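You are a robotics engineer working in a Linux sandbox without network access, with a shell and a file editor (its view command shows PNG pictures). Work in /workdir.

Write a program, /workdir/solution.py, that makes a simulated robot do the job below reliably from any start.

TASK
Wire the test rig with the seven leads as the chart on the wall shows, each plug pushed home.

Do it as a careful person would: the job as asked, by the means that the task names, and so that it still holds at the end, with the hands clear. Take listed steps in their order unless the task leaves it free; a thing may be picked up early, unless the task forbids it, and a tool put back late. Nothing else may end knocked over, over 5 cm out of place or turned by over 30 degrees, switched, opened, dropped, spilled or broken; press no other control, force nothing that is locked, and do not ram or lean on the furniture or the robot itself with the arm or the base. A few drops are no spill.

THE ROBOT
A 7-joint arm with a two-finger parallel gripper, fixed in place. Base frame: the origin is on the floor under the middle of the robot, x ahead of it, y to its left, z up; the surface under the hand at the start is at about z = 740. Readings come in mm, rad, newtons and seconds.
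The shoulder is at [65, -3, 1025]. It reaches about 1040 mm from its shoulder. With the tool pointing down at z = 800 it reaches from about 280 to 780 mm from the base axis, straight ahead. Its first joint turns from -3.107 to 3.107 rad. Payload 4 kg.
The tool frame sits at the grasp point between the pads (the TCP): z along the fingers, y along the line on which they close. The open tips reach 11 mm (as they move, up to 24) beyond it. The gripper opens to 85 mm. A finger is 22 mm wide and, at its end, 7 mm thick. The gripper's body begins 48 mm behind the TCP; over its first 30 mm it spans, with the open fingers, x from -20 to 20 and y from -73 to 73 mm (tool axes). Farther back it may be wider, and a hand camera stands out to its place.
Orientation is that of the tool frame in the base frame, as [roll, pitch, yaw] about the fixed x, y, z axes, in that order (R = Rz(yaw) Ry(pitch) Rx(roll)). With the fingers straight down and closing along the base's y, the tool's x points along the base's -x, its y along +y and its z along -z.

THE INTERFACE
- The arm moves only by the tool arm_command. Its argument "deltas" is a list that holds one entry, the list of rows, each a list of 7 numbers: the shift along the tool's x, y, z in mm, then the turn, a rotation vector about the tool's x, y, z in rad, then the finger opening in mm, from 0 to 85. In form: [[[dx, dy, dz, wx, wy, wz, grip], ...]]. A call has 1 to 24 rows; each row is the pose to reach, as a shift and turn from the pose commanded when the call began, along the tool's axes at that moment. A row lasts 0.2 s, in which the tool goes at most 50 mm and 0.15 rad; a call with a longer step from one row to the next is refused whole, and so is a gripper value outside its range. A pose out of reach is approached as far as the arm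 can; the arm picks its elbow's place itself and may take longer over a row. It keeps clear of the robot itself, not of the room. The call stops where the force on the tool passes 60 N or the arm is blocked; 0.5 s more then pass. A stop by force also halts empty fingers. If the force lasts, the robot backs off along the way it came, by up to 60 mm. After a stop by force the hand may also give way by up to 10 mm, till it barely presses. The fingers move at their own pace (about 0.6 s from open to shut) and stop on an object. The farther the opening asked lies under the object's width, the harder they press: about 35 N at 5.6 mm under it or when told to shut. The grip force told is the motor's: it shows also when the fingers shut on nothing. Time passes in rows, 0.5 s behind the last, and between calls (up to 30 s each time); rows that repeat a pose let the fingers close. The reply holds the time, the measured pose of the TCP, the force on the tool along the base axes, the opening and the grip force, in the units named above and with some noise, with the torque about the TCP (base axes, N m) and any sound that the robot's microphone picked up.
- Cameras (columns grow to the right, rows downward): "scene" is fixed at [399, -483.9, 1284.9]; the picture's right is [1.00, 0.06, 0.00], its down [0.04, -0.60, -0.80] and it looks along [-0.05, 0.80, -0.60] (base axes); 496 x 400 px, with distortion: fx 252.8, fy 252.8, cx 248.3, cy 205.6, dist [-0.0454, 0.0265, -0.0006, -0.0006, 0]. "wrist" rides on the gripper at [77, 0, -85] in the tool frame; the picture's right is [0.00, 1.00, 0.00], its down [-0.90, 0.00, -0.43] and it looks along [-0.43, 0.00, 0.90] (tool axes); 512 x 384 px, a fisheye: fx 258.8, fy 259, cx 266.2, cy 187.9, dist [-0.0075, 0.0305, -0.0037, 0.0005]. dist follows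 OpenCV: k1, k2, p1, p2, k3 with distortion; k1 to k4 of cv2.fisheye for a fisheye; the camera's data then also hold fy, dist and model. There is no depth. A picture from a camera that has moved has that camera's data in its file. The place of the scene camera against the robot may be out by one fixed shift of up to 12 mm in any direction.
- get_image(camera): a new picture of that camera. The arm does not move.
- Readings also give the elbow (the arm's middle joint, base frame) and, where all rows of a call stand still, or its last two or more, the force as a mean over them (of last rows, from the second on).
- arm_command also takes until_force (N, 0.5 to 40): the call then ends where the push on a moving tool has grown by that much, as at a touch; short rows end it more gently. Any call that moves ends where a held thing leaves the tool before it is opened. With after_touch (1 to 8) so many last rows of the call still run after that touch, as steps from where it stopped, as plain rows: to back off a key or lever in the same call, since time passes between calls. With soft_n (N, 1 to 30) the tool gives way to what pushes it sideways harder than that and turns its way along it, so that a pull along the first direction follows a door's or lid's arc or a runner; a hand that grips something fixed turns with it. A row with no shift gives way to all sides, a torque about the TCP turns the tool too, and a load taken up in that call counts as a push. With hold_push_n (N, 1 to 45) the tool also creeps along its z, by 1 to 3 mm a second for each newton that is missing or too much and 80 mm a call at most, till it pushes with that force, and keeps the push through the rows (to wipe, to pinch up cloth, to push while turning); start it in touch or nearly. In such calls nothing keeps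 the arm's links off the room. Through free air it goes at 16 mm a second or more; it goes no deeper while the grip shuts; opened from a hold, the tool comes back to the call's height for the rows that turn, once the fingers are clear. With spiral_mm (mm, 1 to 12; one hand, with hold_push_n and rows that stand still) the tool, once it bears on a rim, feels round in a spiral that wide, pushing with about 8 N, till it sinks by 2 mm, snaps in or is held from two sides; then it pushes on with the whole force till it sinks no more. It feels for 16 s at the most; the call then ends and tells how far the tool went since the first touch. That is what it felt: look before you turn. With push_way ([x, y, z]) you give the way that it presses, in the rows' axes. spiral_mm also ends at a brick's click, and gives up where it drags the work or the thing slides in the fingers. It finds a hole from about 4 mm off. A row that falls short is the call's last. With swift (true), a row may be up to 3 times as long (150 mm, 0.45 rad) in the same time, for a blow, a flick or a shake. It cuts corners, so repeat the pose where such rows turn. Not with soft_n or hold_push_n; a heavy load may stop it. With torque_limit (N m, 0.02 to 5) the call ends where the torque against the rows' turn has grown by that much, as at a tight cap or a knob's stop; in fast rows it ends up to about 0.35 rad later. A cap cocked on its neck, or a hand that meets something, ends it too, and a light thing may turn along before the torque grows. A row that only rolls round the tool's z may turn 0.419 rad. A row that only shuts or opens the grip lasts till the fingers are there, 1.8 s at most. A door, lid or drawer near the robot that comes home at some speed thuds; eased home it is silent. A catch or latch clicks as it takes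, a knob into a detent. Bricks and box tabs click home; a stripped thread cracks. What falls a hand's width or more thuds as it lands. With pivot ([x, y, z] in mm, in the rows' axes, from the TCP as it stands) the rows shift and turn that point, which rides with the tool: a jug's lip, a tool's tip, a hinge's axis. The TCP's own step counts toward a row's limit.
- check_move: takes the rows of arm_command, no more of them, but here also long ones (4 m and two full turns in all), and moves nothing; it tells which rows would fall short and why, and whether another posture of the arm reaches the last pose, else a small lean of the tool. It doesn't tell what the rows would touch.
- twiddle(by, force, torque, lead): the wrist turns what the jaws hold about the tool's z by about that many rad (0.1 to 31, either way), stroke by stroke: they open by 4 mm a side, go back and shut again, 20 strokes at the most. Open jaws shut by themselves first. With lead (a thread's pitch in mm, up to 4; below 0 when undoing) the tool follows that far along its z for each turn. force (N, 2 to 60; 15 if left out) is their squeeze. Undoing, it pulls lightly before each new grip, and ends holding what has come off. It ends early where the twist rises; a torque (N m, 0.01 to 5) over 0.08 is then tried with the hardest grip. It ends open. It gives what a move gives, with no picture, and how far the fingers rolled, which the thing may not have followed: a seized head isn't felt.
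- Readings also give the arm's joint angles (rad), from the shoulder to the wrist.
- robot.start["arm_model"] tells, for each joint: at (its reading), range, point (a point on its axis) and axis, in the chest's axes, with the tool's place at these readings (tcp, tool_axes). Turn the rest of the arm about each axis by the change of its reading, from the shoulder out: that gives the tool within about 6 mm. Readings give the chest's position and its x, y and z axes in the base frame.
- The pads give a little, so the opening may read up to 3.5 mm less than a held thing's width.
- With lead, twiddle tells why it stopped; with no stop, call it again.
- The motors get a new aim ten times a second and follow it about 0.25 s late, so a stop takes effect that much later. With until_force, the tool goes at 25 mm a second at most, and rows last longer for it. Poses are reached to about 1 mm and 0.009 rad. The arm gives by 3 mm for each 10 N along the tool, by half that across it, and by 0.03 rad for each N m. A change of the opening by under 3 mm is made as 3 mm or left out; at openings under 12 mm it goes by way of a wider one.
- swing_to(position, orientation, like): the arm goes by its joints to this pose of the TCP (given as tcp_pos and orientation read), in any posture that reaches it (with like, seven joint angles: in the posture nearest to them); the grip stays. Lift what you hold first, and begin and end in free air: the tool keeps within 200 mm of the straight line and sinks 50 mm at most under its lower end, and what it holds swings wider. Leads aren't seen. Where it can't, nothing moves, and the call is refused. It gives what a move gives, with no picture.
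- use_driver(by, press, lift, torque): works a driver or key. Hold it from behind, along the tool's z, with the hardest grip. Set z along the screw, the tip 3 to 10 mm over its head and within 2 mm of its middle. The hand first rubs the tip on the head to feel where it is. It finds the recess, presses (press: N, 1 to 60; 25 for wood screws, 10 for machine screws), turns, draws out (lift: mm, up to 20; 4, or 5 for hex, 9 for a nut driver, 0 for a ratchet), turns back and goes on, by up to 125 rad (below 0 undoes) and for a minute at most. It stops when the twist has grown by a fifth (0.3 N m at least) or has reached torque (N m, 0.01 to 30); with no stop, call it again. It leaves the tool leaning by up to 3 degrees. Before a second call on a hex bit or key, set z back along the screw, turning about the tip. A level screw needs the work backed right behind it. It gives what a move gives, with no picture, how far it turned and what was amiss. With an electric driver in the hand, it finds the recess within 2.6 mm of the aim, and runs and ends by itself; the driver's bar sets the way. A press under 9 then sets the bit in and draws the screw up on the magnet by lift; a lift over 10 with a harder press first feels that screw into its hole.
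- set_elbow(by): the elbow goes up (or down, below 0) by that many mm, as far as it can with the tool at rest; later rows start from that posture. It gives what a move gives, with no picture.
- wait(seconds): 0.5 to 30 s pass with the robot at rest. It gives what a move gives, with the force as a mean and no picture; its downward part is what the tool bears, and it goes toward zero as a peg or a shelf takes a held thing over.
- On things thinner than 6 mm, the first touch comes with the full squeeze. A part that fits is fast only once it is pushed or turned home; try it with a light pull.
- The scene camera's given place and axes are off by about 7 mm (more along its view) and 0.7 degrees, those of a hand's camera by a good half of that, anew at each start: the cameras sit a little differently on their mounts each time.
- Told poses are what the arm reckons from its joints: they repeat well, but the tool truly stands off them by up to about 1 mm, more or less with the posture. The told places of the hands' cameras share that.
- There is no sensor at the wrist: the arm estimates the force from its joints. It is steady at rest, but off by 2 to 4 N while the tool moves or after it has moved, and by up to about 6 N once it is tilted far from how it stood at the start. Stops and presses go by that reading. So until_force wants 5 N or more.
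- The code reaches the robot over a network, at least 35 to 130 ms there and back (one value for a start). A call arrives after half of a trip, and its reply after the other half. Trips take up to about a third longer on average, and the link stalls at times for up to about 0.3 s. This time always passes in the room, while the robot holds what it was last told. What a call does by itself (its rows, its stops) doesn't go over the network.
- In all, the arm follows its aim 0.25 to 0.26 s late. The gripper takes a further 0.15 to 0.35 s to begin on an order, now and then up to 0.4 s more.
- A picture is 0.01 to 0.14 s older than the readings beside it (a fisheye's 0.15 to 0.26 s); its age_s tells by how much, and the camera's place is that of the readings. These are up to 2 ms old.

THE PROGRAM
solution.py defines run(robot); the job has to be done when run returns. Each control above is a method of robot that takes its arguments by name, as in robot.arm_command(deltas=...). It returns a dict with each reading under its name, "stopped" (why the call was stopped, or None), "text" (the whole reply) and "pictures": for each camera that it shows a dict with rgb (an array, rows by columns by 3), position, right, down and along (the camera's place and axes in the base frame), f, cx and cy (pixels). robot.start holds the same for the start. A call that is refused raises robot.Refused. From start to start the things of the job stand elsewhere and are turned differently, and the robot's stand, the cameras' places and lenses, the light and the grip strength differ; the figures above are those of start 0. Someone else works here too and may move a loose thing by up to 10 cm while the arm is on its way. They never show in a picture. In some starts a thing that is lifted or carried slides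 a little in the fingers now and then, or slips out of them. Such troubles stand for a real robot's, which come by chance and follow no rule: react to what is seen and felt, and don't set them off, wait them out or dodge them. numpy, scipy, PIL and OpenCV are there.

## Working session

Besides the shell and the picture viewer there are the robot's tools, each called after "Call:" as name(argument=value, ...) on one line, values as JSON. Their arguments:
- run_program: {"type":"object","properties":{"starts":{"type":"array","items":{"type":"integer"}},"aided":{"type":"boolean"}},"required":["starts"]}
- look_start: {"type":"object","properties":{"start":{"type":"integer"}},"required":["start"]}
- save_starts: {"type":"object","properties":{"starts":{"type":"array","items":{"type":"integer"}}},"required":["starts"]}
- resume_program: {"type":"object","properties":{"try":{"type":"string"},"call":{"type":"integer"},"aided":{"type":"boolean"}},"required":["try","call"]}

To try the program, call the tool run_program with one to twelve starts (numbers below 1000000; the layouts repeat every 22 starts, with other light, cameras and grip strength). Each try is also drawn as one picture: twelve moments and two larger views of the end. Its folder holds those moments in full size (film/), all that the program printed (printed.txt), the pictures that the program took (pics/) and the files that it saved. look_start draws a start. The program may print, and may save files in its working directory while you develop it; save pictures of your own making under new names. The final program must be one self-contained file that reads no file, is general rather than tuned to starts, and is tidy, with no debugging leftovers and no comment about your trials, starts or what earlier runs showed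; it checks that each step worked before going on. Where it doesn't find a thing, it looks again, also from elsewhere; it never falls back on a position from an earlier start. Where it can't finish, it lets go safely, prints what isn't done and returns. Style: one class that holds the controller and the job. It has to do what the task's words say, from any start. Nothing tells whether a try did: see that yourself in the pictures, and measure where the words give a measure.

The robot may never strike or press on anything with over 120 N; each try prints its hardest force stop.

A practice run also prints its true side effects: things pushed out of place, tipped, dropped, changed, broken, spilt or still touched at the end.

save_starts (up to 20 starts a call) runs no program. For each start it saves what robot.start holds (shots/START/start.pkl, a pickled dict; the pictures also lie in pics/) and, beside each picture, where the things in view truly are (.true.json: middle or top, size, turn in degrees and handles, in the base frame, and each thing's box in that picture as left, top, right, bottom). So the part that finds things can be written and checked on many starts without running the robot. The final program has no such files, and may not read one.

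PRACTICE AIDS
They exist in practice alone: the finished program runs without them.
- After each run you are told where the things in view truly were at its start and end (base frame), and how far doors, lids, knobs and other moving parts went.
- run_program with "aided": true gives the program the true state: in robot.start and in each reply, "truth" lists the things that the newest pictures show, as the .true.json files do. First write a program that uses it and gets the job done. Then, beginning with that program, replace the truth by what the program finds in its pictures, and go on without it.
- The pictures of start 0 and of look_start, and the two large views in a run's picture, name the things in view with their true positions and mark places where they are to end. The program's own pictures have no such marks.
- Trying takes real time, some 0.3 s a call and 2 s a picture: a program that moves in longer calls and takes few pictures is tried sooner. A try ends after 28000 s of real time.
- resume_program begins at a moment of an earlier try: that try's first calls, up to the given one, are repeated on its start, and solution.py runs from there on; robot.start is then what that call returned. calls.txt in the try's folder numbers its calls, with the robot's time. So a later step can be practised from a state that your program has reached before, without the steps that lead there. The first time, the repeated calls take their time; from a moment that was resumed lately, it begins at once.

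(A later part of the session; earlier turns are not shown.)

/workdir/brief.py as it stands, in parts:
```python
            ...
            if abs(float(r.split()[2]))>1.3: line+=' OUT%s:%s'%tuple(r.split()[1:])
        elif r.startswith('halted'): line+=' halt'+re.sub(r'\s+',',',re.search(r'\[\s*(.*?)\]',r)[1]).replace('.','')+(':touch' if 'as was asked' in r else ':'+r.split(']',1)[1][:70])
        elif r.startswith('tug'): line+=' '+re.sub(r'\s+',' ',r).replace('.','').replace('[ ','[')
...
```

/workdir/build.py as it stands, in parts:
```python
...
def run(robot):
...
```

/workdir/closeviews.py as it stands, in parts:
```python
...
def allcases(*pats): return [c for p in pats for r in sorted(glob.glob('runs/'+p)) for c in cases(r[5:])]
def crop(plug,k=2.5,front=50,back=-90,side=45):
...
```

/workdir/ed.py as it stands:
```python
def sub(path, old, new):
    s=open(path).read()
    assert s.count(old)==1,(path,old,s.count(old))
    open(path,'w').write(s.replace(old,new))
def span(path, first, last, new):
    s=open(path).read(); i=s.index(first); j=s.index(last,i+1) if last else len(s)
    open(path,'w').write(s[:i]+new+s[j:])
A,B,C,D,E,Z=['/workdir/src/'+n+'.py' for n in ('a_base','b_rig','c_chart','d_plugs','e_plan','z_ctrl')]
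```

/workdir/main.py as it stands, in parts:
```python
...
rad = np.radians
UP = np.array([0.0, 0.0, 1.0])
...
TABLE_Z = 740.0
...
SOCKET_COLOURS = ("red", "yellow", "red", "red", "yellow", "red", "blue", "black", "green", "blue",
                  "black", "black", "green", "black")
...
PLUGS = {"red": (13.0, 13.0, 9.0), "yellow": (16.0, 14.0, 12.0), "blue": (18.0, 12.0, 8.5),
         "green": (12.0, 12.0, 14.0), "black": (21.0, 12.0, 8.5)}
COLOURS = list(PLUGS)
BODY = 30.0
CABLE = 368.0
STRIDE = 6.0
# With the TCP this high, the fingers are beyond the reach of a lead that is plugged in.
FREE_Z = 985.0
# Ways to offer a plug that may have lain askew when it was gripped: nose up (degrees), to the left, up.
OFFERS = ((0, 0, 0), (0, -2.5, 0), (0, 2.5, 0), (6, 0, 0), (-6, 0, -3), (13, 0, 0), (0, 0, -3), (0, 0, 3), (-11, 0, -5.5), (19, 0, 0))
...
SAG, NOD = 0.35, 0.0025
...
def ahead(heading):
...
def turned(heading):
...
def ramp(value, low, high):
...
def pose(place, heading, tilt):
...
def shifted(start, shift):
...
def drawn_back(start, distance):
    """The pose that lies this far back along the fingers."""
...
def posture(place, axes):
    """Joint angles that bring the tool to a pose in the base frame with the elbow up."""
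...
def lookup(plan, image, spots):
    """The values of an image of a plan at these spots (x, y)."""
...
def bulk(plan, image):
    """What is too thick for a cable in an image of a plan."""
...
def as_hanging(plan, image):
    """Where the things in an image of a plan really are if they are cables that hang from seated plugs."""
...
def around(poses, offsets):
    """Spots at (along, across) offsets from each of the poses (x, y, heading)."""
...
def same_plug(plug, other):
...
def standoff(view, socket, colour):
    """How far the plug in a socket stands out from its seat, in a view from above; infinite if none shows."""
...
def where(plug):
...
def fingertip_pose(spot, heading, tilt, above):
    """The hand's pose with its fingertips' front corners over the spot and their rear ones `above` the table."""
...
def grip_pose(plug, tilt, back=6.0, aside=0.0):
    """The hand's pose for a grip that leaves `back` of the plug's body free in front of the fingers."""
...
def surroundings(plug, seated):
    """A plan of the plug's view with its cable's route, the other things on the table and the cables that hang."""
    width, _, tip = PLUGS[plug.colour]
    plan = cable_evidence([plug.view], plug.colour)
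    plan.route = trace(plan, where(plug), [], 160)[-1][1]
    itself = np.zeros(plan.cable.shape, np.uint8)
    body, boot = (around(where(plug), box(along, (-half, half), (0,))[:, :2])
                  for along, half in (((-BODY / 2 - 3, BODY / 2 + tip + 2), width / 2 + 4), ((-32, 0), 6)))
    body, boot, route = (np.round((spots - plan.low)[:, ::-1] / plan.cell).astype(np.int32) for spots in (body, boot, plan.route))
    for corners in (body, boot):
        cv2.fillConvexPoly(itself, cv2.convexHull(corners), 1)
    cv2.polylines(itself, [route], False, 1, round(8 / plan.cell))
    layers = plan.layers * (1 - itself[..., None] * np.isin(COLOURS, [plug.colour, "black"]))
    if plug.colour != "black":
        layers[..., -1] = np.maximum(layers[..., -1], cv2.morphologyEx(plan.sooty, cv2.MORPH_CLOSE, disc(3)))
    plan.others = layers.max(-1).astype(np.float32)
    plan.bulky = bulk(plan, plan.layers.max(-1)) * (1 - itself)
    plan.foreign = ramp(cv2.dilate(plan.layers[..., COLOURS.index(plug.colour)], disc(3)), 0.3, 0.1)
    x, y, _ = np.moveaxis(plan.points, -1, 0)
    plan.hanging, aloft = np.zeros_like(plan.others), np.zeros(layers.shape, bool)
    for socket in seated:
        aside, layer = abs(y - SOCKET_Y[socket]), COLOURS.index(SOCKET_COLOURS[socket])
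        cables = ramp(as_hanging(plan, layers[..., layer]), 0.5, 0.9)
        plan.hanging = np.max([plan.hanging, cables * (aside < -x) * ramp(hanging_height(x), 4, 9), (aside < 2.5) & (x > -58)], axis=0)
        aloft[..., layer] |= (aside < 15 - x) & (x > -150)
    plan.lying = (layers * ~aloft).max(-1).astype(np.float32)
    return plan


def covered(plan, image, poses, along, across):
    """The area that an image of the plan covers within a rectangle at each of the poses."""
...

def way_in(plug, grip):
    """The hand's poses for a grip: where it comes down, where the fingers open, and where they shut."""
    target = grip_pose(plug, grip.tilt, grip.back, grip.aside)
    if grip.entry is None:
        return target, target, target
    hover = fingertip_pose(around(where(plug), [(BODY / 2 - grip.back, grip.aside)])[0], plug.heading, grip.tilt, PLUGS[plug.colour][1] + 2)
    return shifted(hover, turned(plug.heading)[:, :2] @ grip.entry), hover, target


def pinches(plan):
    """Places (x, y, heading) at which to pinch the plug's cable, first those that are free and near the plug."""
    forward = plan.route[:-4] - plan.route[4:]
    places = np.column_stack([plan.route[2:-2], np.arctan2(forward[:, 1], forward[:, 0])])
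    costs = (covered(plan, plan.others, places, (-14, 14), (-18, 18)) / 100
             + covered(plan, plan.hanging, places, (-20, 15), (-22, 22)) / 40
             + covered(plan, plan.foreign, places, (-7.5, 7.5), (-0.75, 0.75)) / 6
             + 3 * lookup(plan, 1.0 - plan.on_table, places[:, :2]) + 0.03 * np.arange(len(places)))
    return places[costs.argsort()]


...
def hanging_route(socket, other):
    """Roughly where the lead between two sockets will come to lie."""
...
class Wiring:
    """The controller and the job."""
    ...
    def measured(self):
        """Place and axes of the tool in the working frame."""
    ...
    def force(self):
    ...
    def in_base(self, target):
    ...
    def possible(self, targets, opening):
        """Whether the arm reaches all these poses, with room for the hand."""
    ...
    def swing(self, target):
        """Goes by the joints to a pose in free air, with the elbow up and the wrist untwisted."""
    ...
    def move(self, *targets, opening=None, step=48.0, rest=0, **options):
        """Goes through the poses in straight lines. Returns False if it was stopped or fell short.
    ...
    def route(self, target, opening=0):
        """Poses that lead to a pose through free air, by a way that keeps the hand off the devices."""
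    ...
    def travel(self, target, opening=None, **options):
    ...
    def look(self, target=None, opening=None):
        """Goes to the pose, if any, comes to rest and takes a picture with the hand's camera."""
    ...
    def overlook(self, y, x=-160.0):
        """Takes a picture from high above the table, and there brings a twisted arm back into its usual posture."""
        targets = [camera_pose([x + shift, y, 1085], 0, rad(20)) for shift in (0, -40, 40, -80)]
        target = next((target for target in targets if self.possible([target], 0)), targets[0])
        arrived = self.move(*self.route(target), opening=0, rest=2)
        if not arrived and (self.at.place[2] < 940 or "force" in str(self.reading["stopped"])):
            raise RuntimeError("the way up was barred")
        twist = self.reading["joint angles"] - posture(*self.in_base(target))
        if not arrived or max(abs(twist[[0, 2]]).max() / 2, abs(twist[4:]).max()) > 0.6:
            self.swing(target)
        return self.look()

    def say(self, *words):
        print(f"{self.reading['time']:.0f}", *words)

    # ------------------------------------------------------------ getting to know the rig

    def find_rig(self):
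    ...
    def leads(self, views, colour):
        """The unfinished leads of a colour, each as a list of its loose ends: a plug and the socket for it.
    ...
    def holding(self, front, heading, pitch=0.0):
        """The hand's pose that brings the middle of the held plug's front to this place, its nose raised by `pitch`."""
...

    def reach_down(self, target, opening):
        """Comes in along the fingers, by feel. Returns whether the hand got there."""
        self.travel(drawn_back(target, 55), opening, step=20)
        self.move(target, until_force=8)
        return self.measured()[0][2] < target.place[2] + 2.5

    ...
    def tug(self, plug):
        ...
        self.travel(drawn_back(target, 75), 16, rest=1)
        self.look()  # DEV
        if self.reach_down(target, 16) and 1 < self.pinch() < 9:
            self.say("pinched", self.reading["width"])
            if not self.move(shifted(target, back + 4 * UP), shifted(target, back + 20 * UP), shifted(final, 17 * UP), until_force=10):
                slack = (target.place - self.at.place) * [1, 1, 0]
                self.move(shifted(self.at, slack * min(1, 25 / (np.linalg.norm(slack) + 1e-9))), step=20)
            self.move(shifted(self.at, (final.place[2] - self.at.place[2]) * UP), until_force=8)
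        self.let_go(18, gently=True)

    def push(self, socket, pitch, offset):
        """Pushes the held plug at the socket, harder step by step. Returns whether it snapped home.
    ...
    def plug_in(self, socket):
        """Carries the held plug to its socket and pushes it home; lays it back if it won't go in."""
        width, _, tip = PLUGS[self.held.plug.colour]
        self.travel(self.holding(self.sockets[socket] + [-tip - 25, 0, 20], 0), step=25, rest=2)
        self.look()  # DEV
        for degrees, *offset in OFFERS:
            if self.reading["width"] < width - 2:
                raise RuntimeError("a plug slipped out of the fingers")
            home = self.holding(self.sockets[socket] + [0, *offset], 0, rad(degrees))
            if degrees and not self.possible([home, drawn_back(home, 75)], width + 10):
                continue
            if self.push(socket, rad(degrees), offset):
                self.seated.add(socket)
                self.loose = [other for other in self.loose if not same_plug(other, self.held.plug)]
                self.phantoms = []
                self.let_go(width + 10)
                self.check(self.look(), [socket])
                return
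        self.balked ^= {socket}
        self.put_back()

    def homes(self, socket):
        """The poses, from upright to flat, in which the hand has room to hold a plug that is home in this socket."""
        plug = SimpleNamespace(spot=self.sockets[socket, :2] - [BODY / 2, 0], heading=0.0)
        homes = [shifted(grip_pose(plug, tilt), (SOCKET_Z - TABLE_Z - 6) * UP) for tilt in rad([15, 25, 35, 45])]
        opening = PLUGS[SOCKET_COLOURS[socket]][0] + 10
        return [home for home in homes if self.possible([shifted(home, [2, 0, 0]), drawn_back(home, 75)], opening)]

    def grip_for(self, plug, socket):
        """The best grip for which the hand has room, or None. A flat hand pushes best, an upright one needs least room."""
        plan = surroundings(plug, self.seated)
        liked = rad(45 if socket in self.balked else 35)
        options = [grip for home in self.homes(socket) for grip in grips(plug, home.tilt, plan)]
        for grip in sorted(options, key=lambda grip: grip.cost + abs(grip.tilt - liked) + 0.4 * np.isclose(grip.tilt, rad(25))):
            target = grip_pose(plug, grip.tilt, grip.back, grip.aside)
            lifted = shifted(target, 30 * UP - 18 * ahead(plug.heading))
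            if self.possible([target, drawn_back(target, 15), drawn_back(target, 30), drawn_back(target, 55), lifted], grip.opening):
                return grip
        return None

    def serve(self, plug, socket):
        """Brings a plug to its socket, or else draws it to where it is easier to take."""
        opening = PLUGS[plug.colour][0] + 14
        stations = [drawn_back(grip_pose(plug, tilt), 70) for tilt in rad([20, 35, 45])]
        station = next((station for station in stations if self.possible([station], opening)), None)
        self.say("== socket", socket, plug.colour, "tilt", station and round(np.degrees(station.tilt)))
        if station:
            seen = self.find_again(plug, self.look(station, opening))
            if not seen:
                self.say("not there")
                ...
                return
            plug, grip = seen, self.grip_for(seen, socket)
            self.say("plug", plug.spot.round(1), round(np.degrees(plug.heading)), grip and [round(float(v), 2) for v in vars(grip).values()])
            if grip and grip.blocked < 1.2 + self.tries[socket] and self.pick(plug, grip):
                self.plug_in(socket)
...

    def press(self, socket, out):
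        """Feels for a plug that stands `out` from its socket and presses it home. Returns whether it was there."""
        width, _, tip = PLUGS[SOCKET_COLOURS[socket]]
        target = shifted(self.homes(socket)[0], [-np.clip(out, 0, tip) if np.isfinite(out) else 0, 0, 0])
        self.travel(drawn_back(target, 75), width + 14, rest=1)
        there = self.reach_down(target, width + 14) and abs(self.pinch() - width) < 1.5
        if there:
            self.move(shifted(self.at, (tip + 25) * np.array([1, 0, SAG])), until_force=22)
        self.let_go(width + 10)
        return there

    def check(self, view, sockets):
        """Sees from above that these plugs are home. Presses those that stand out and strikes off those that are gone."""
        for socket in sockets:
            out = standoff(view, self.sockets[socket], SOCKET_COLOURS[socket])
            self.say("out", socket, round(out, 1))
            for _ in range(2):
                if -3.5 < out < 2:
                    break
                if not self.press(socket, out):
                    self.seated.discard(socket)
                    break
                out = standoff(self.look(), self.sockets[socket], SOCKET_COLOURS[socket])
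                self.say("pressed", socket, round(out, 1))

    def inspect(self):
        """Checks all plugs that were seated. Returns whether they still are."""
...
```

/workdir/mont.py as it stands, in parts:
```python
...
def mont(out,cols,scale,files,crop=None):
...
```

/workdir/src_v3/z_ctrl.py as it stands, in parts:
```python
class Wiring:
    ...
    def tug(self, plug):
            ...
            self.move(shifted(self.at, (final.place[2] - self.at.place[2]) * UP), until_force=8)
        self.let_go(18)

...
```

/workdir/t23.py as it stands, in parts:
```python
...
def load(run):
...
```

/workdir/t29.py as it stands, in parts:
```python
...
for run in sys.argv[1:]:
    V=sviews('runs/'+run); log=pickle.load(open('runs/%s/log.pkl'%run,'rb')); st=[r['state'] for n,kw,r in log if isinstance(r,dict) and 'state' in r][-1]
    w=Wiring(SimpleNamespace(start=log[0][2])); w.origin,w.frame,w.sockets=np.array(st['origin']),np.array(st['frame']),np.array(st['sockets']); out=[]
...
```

```bash
cd /workdir; python3 - <<'EOF'
from ed import *
span(E,'def way_in','def pinches','''def detour(plug, grip):
    """The poses, just higher than the plug, at which shut fingers come down and then open; none for a plain grip."""
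    if grip.entry is None:
        return []
    hover = fingertip_pose(around(where(plug), [(BODY / 2 - grip.back, grip.aside)])[0], plug.heading, grip.tilt, PLUGS[plug.colour][1] + 2)
    return [shifted(hover, turned(plug.heading)[:, :2] @ grip.entry), hover]


''')
span(Z,'''        twist = self.reading["joint angles"]''','    def say','''        twist = self.reading["joint angles"] - posture(*self.in_base(target))
        if not arrived or max(abs(twist[[0, 2]]).max() / 2, abs(twist[4:]).max()) > 0.6:
            for shift in ([0, 0, 0], [60, 0, 80], [0, 120, 40], [0, -120, 40]):
                with suppress(self.robot.Refused):
                    self.swing(shifted(target, shift))
                    self.move(target, rest=1)
                    break
        return self.look()

''')
span(Z,'    def reach_down','    def tug','''    def reach_down(self, target, opening, by_way_of=()):
        """Comes in along the fingers, by feel; through the poses on the way, if any, they stay shut.

        Returns whether the hand got there.
        """
        self.travel(drawn_back([*by_way_of, target][0], 55), 0 if by_way_of else opening, step=20)
        if by_way_of:
            if not self.move(*by_way_of, until_force=10):
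                return False
            self.move(self.at, opening=opening, rest=3)
        self.move(target, until_force=8)
        return self.measured()[0][2] < target.place[2] + 2.5

    def pinch(self):
        """Shuts the fingers and returns the width of what they hold."""
        self.move(self.at, opening=0, rest=3)
        return self.reading["width"]

    def slip_away(self, target):
        """Moves the empty hand by feel, and shakes off a cable that clings to the fingers."""
        start = self.at
        for limit, side in ((8, 1), (8, -1), (12, 1), (12, -1), (20, 0), (35, 0)):
            if self.move(target, until_force=limit) or not self.reading["stopped"]:
                return
            self.look()  # DEV
            way = start.place - self.at.place
            slack = shifted(self.at, way * min(1, 40 / (np.linalg.norm(way) + 1e-9)))
            loose = pose(slack.place + 15 * side * ahead(slack.heading + np.pi / 2), slack.heading, rad(-5))
            self.move(loose if self.possible([loose], self.opening) else slack, until_force=limit + 5)
            self.say("shed", self.at.place.round(), round(np.degrees(self.at.tilt)), self.force().round())

    def let_go(self, opening):
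        """Opens the fingers and takes them beyond the reach of the leads. Returns a view from on the way."""
        self.move(self.at, opening=opening, rest=3)
        self.held = None
        self.slip_away(drawn_back(self.at, 75))
        view = self.look()
        x, y, z = self.at.place
        self.slip_away(pose([np.clip(x - 70, -200, -140), y, max(z, FREE_Z)], self.at.heading, min(self.at.tilt, rad(20))))
        return view

    def pick(self, plug, grip):
        """Grips the plug and lifts it out from under any cables. Returns False, with the hand empty and clear, if that fails."""
        width, height, _ = PLUGS[plug.colour]
        target = grip_pose(plug, grip.tilt, grip.back, grip.aside)
        if self.reach_down(target, grip.opening, detour(plug, grip)) and abs(self.pinch() - width) < 1.5:
            place, axes = self.measured()
            front = np.append(around(where(plug), [(BODY / 2, 0)])[0], TABLE_Z + height / 2)
            self.held = SimpleNamespace(plug=plug, tilt=grip.tilt, front=(front - place) @ axes * [1, 0, 1])
            self.say("gripped", self.reading["width"], self.reading["finger_force"], self.held.front.round(1))
            if grip.entry: self.look()  # DEV
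            back = turned(plug.heading) @ [-DRAW, grip.entry[1] if grip.entry else 0, 0]
            self.move(shifted(self.at, back + 6 * UP), shifted(self.at, back + 60 * UP), until_force=15)
            return True
        self.say("missed", self.reading["width"])
        self.look()  # DEV
        self.let_go(min(grip.opening, self.reading["width"] + 14))
        return False

    def put_back(self):
        """Lays the held plug down where it came from."""
        plug = self.held.plug
        width, height, _ = PLUGS[plug.colour]
        front = np.append(around(where(plug), [(BODY / 2 - DRAW, 0)])[0], TABLE_Z + height / 2 + 0.5)
        target = self.holding(front, plug.heading)
        if self.at.place[0] > -75:
            self.move(shifted(self.at, [-25, 0, 20]), until_force=20)
        self.move(*self.route(shifted(target, 60 * UP)), until_force=20)
        self.move(shifted(self.at, (target.place[2] - self.at.place[2]) * UP), until_force=6)
        self.let_go(width + 10)

''')
sub(Z,"        self.let_go(18, gently=True)","        self.let_go(18)")
sub(A,"STRIDE = 6.0\n","STRIDE = 6.0\n# A gripped plug is drawn this far back before it is lifted, so that no cable stays on its nose.\nDRAW = 26.0\n")
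span(Z,'''        self.travel(self.holding(self.sockets[socket] + [-tip - 25''','    def homes','''        before = self.holding(self.sockets[socket] + [-tip - 25, 0, 20], 0)
        arrived = self.move(*self.route(before), until_force=min(15 + 5 * self.tries[socket], 35))
        self.look()  # DEV
        for degrees, *offset in OFFERS if arrived else ():
            if self.reading["width"] < width - 2:
                raise RuntimeError("a plug slipped out of the fingers")
            home = self.holding(self.sockets[socket] + [0, *offset], 0, rad(degrees))
            if degrees and not self.possible([home, drawn_back(home, 75)], width + 10):
                continue
            if self.push(socket, rad(degrees), offset):
                self.seated.add(socket)
                self.loose = [other for other in self.loose if not same_plug(other, self.held.plug)]
                self.phantoms = []
                self.check(self.let_go(width + 10), [socket], 3.5)
                return
        self.balked ^= {socket}
        self.put_back()

''')
span(Z,'''            lifted = shifted(target, 30 * UP - 18''','    def serve','''            lifted, first = shifted(target, 30 * UP - DRAW * ahead(plug.heading)), detour(plug, grip)[:1]
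            way = [drawn_back(end, distance) for end in first or [target] for distance in (0, 15, 30, 55)]
            if self.possible([target, lifted], grip.opening) and self.possible(way, 0 if first else grip.opening):
                return grip
        return None

''')
sub(Z,"grip and [round(float(v), 2) for v in vars(grip).values()])","grip and [round(float(v), 2) for k, v in vars(grip).items() if k != 'entry'])\n            if grip and grip.entry: self.say('entry', grip.entry)  # DEV")
sub(Z,"grip.blocked < 1.2 + self.tries[socket]","grip.blocked < 1.2 + 0.6 * self.tries[socket]")
span(Z,'    def press','    def inspect','''    def press(self, socket, out):
        """Feels for a plug that stands `out` from its socket and presses it home. Returns a view of it; None if it isn't there."""
        width, _, tip = PLUGS[SOCKET_COLOURS[socket]]
        target = shifted(self.homes(socket)[0], [-np.clip(out, 0, tip) if np.isfinite(out) else 0, 0, 0])
        self.travel(drawn_back(target, 75), width + 14, rest=1)
        there = self.reach_down(target, width + 14) and abs(self.pinch() - width) < 1.5
        if there:
            self.move(shifted(self.at, (tip + 25) * np.array([1, 0, SAG])), until_force=22)
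        view = self.let_go(width + 10)
        return view if there else None

    def check(self, view, sockets, tolerance=2.0):
        """Sees from above that these plugs are home. Presses those that stand out and strikes off those that are gone."""
        for socket in sockets:
            own = view
            for _ in range(2):
                out = standoff(own, self.sockets[socket], SOCKET_COLOURS[socket])
                self.say("out", socket, round(out, 1))
                if -3.5 < out < tolerance:
                    break
                own = self.press(socket, out)
                if not own:
                    self.seated.discard(socket)
                    break

''')
EOF
python3 build.py; cat > t40.py <<'EOF'
from closeviews import *
from mont import mont
links=[(0,2),(1,4),(3,5),(6,9),(7,10),(8,12),(11,13)]
C=allcases(*sys.argv[1:]); ims=[]; W={}; t0=time.time()
for c in C:
    if c.run not in W:
        log=pickle.load(open('runs/%s/log.pkl'%c.run,'rb')); st=[r['state'] for n,kw,r in log if isinstance(r,dict) and 'state' in r][-1]
        w=W[c.run]=Wiring(SimpleNamespace(start=log[0][2])); w.origin,w.frame,w.sockets=np.array(st['origin']),np.array(st['frame']),np.array(st['sockets'])
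    w=W[c.run]; w.seated=set(c.view.seated)
    b=c.old[4] if c.old and len(c.old)==6 else (c.old[3] if c.old else 9)
    routes=[hanging_route(*l) for l in links if set(l)<=w.seated]; d=min([np.linalg.norm(r-c.spot,axis=1).min() for r in routes],default=999)
    if b<0.3 and d>35: continue
    g=w.grip_for(c,c.socket)
    if g is None or g.entry or g.blocked>0.5:
        G,im=crop(c,k=2,front=60,back=-70,side=60); plan=surroundings(c,w.seated)
        h=lookup(plan,plan.hanging,G[...,:2])>0.5; im[h]=im[h]//2+np.array([127,0,127],np.uint8)
        cv2.putText(im,'%s t%d x%d old%.1f'%(c.run[9:],c.t,c.spot[0],b),(1,12),0,0.45,(0,255,255))
        if g:
            px=lambda a,s:(int(2*(60-s)),int(2*(60-a)))
            cv2.putText(im,'T%d b%.1f'%(round(np.degrees(g.tilt)),g.blocked),(1,28),0,0.5,(0,255,255)); f=15-g.back
            for s in(-1,1): cv2.rectangle(im,px(f,g.aside+s*g.opening/2),px(f-20,g.aside+s*(g.opening/2+8)),(255,255,255),1)
            if g.entry: cv2.rectangle(im,px(f+g.entry[0],g.entry[1]-9),px(f-20+g.entry[0],g.entry[1]+9),(255,255,0),2)
        ims.append(im)
print(len(C),len(ims),time.time()-t0); mont('v/a.png',8,1,ims)
EOF
python3 t40.py '014*' '016*'
```

```text
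228 41 51.513636112213135
```

View /workdir/v/a.png

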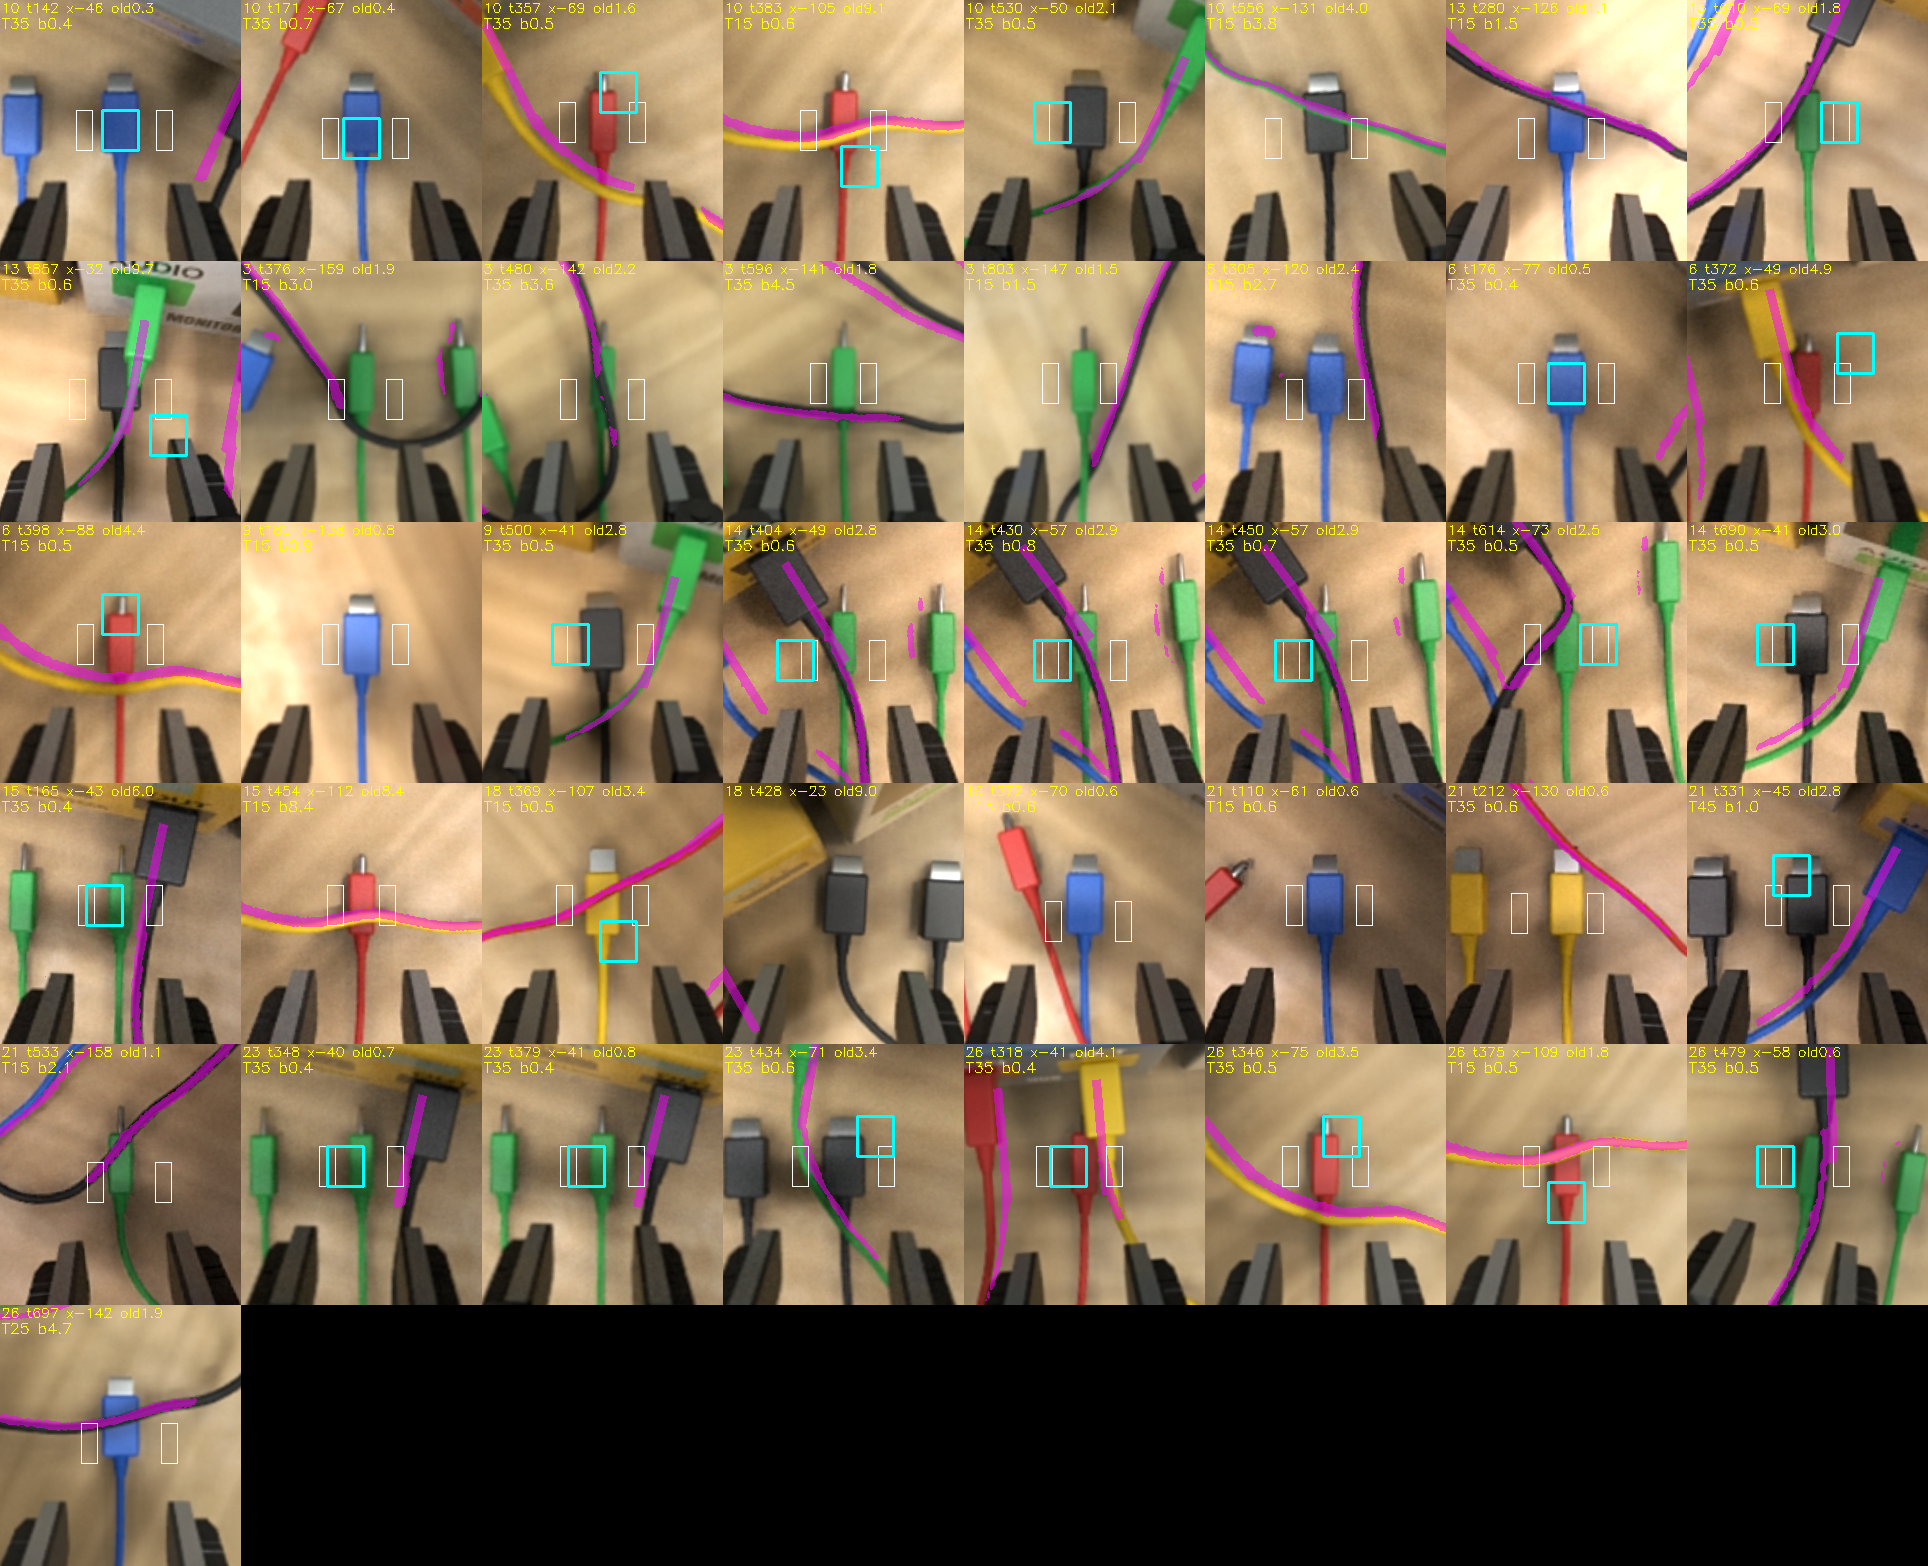

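```bash
cd /workdir; cat > t41.py <<'EOF'
from closeviews import *
np.set_printoptions(linewidth=200,suppress=True,precision=2)
for c in allcases('014*','016*'):
    if (c.run[9:],c.t) in (('10',142),('10',171),('6',176),('9',160),('21',110)):
        plan=surroundings(c,set(c.view.seated)); w=PLUGS[c.colour][0]
        print(c.run,c.t,[round(float(covered(plan,plan.layers[...,k].copy(),where(c),(-15,11),(3-w/2,w/2-3))),1) for k in range(5)],covered(plan,plan.sooty,where(c),(-15,11),(3-w/2,w/2-3)).round(1))
EOF
python3 t41.py
```

```text
014_start10 142 [0.0, 0.0, 324.0, 0.0, 0.0] 0.0
014_start10 171 [0.0, 0.0, 324.0, 0.0, 0.0] 0.0
014_start6 176 [0.0, 0.0, 324.0, 0.0, 0.0] 0.0
016_start21 110 [0.0, 0.0, 323.9, 0.0, 0.0] 0.0
```

```bash
cd /workdir; cat > t41.py <<'EOF'
from closeviews import *
from mont import mont
ims=[]
for c in allcases('014*','016*'):
    if (c.run[9:],c.t) in (('10',142),('10',171),('6',176),('9',160),('21',110)):
        plan=surroundings(c,set(c.view.seated)); G,im=crop(c,k=2,front=50,back=-50,side=50)
        ims+=[im]+[cv2.cvtColor((lookup(plan,x,G[...,:2])*255).astype(np.uint8),cv2.COLOR_GRAY2BGR) for x in (plan.others,plan.bulky)]
mont('v/a.png',6,1,ims)
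EOF
python3 t41.py
```

```text
(no output)
```

View /workdir/v/a.png

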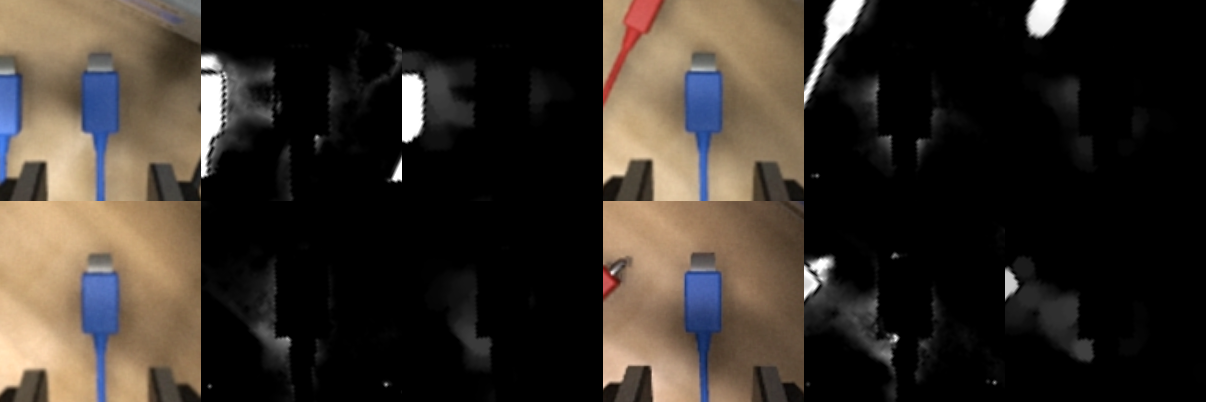

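```bash
cd /workdir; python3 - <<'EOF'
from ed import *
sub(E,'''    layers = plan.layers * (1 - itself[..., None] * np.isin(COLOURS, [plug.colour, "black"]))
''','''    layers = ramp(plan.layers, 0.3, 0.8) * (1 - itself[..., None] * np.isin(COLOURS, [plug.colour, "black"]))
''')
sub(E,"plan.bulky = bulk(plan, plan.layers.max(-1)) * (1 - itself)","plan.bulky = bulk(plan, ramp(plan.layers.max(-1), 0.3, 0.8)) * (1 - itself)")
sub(E,"cables = ramp(as_hanging(plan, layers[..., layer]), 0.5, 0.9)","cables = ramp(as_hanging(plan, layers[..., layer]), 0.4, 1.0)")
sub(Z,"back = turned(plug.heading) @ [-DRAW, grip.entry[1] if grip.entry else 0, 0]","back = turned(plug.heading)[:, :2] @ np.subtract(grip.entry or (0, 0), (DRAW, 0))")
EOF
cat > a1.txt <<'EOF'
w.seated.add(8); w.opening=0
v=w.let_go(22); w.look(); w.say('end',w.at.place.round(),w.force().round(),w.heard); w.overlook(-150)
EOF
python3 build.py resume runs/016_start26 298 act a1.txt; sed -n 295,303p runs/016_start26/calls.txt | cut -c1-100
```

```text
[0, 1, 2, 3, 4, 5, 7, 10]
295 493.2 s arm_command
296 494.5 s arm_command
297 495.7 s arm_command
298 496.7 s arm_command
299 498.7 s arm_command
300 499.9 s arm_command
301 500.0 s get_image
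302 502.3 s arm_command
303 504.1 s arm_command
```

Call:
resume_program(try="016_start26", call=298, aided=true)

```text
start 26: the program ran to its end; ended at 521 s after 13 calls; force stops 0; side effects: none; picture: runs/017_start26/film.png
truly, at the start (base frame, mm): red power lead middle [396.0, 413.0, 743.0]; red power plug middle [510.0, 429.0, 746.0], turned -93.0 degrees; red power plug middle [507.0, 381.0, 746.0], turned -93.0 degrees; yellow network lead middle [407.0, 329.0, 744.0]; yellow network plug middle [516.0, 284.0, 747.0], turned -125.0 degrees; yellow network plug middle [488.0, 245.0, 747.0], turned -124.0 degrees; red power lead middle [374.0, 123.0, 744.0]; red power plug middle [477.0, 192.0, 746.0], turned -69.0 degrees; red power plug middle [481.0, 137.0, 746.0], turned -62.0 degrees; blue usb lead middle [342.0, 94.0, 744.0]; blue usb plug middle [454.0, 62.0, 746.0], turned -118.0 degrees; blue usb plug middle [431.0, 20.0, 746.0], turned -118.0 degrees; black video lead middle [403.0, -71.0, 743.0]; black video plug middle [510.0, -27.0, 746.0], turned -80.0 degrees; black video plug middle [519.0, -74.0, 746.0], turned -80.0 degrees; green audio lead middle [409.0, -154.0, 742.0]
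truly, at the end (base frame, mm): red power lead middle [461.0, 339.0, 761.0]; red power plug middle [570.0, 402.0, 780.0], turned -90.0 degrees; red power plug middle [569.0, 275.0, 781.0], turned -90.0 degrees; yellow network lead middle [471.0, 246.0, 763.0]; yellow network plug middle [571.0, 353.0, 780.0], turned -89.0 degrees; yellow network plug middle [571.0, 142.0, 780.0], turned -90.0 degrees; red power lead middle [461.0, 162.0, 760.0]; red power plug middle [570.0, 222.0, 780.0], turned -90.0 degrees; red power plug middle [570.0, 95.0, 780.0], turned -90.0 degrees; blue usb lead middle [379.0, 130.0, 744.0]; blue usb plug middle [466.0, 56.0, 746.0], turned -146.0 degrees; blue usb plug middle [430.0, 24.0, 746.0], turned -142.0 degrees; black video lead middle [472.0, -64.0, 787.0]; black video plug middle [569.0, -2.0, 781.0], turned -90.0 degrees; black video plug middle [568.0, -159.0, 781.0], turned -95.0 degrees; green audio lead middle [441.0, -94.0, 751.0]
```

```bash
cd /workdir; cat runs/017_start26/say.txt | cut -c1-200; python3 calls.py 017_start26 0 999; python3 pics.py x1.0 017_start26 0 999
```

```text
505 halted [-96. -90. 893.] stopped in row 1: the force on the tool changed by as much as was asked; the commanded pose now lies on the row's line, as far along as the tool got []
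507 shed [-80. -73. 864.] -5 [1. 1. 1.]
509 halted [-95. -76. 889.] stopped in row 2: the force on the tool changed by as much as was asked; the commanded pose now lies on the row's line, as far along as the tool got []
512 shed [ -80. -103.  864.] -5 [ 1.  1. -0.]
518 end [-150.  -88.  985.] [ 2.  2. -1.] 
1 arm_c 4 498.7 [-36.8 -87.8 802.7] F [1.2 2.5 0.3] T [-0.49, -0.07, -0.06] 21.6  
2 arm_c 2 502.3 [-79.2 -88.5 863.5] F [ 1.7  0.4 -1.7] T [-0.43, -0.14, -0.08] 22.1  
4 arm_c 3 504.9 [-96.4 -90.1 892.9] F [ 4.  -1.1 -6.1] T [-0.45, 0.06, -0.26] 22.1 stopped in row 1: the force on the tool  
6 arm_c 6 507.1 [-80.7 -69.9 865.4] F [1.3 0.7 0.6] T [-0.16, -0.06, -0.01] 21.6  
7 arm_c 4 509.4 [-95.4 -76.3 889.1] F [ 2.3 -4.  -4.1] T [0.16, 0.01, 0.14] 22.1 stopped in row 2: the force on the tool  
9 arm_c 1 511.7 [ -78.9 -100.8  865.8] F [ 1.4  0.9 -0.4] T [-0.46, 0.09, 0.06] 21.6  
10 arm_c 4 517.9 [-150.6  -85.2  986.1] F [ 2.1  1.6 -0.6] T [-0.36, -0.03, -0.16] 21.6  
12 arm_c 4 520.6 [-203.6 -147.3  979.5] F [ 3.   1.5 -0.7] T [-0.41, 0.25, -0.02] 0.0  
5
```

View /workdir/v/a.png

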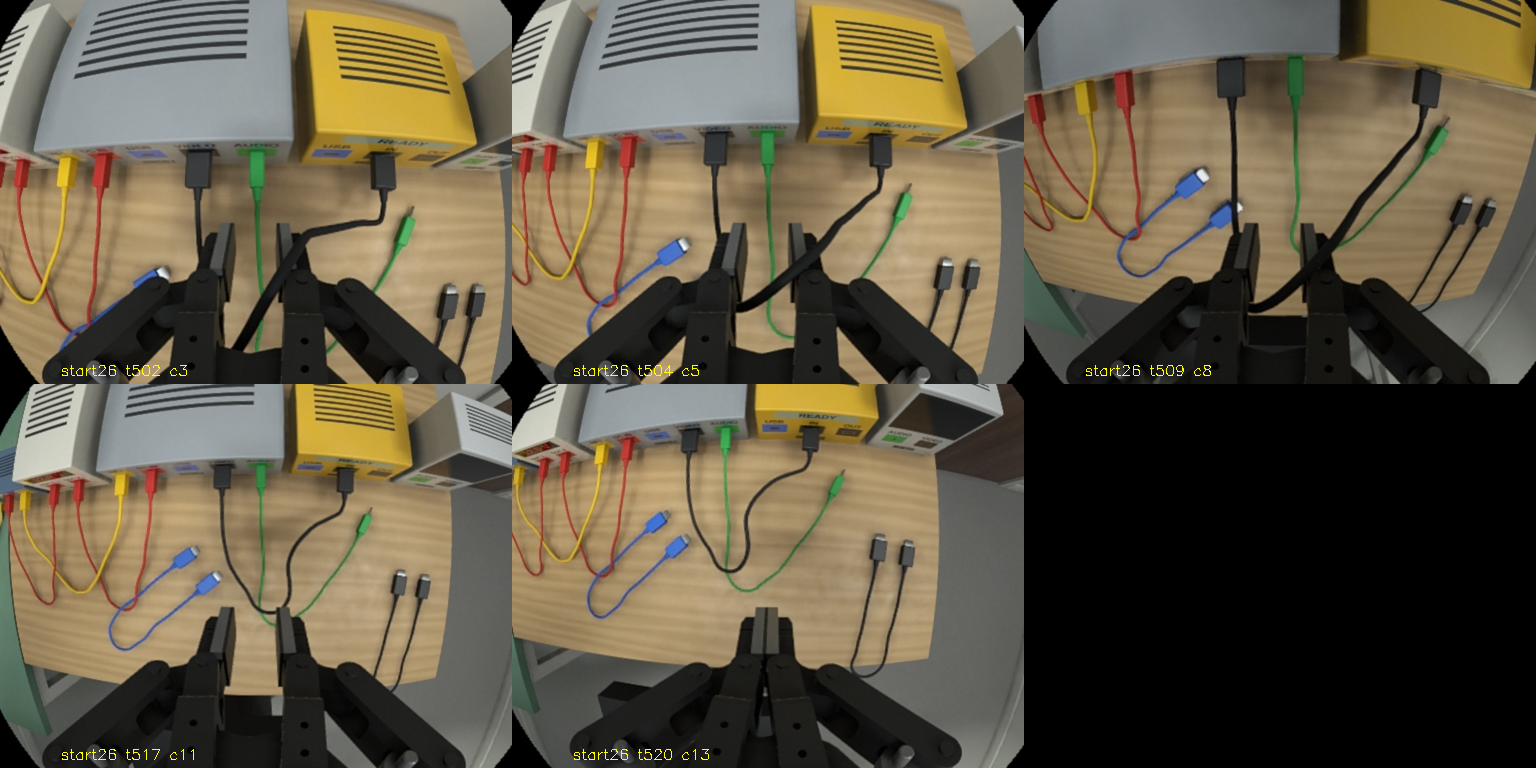

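```bash
cd /workdir; python3 build.py; cp -r src src_v5; python3 -c "import solution"; python3 - <<'EOF'
from ed import *
sub('brief.py',"('as was asked' in r" if False else "':touch' if 'as was asked' in r","':touch' if 'as was asked' in r")
EOF
```

```text
(no output)
```

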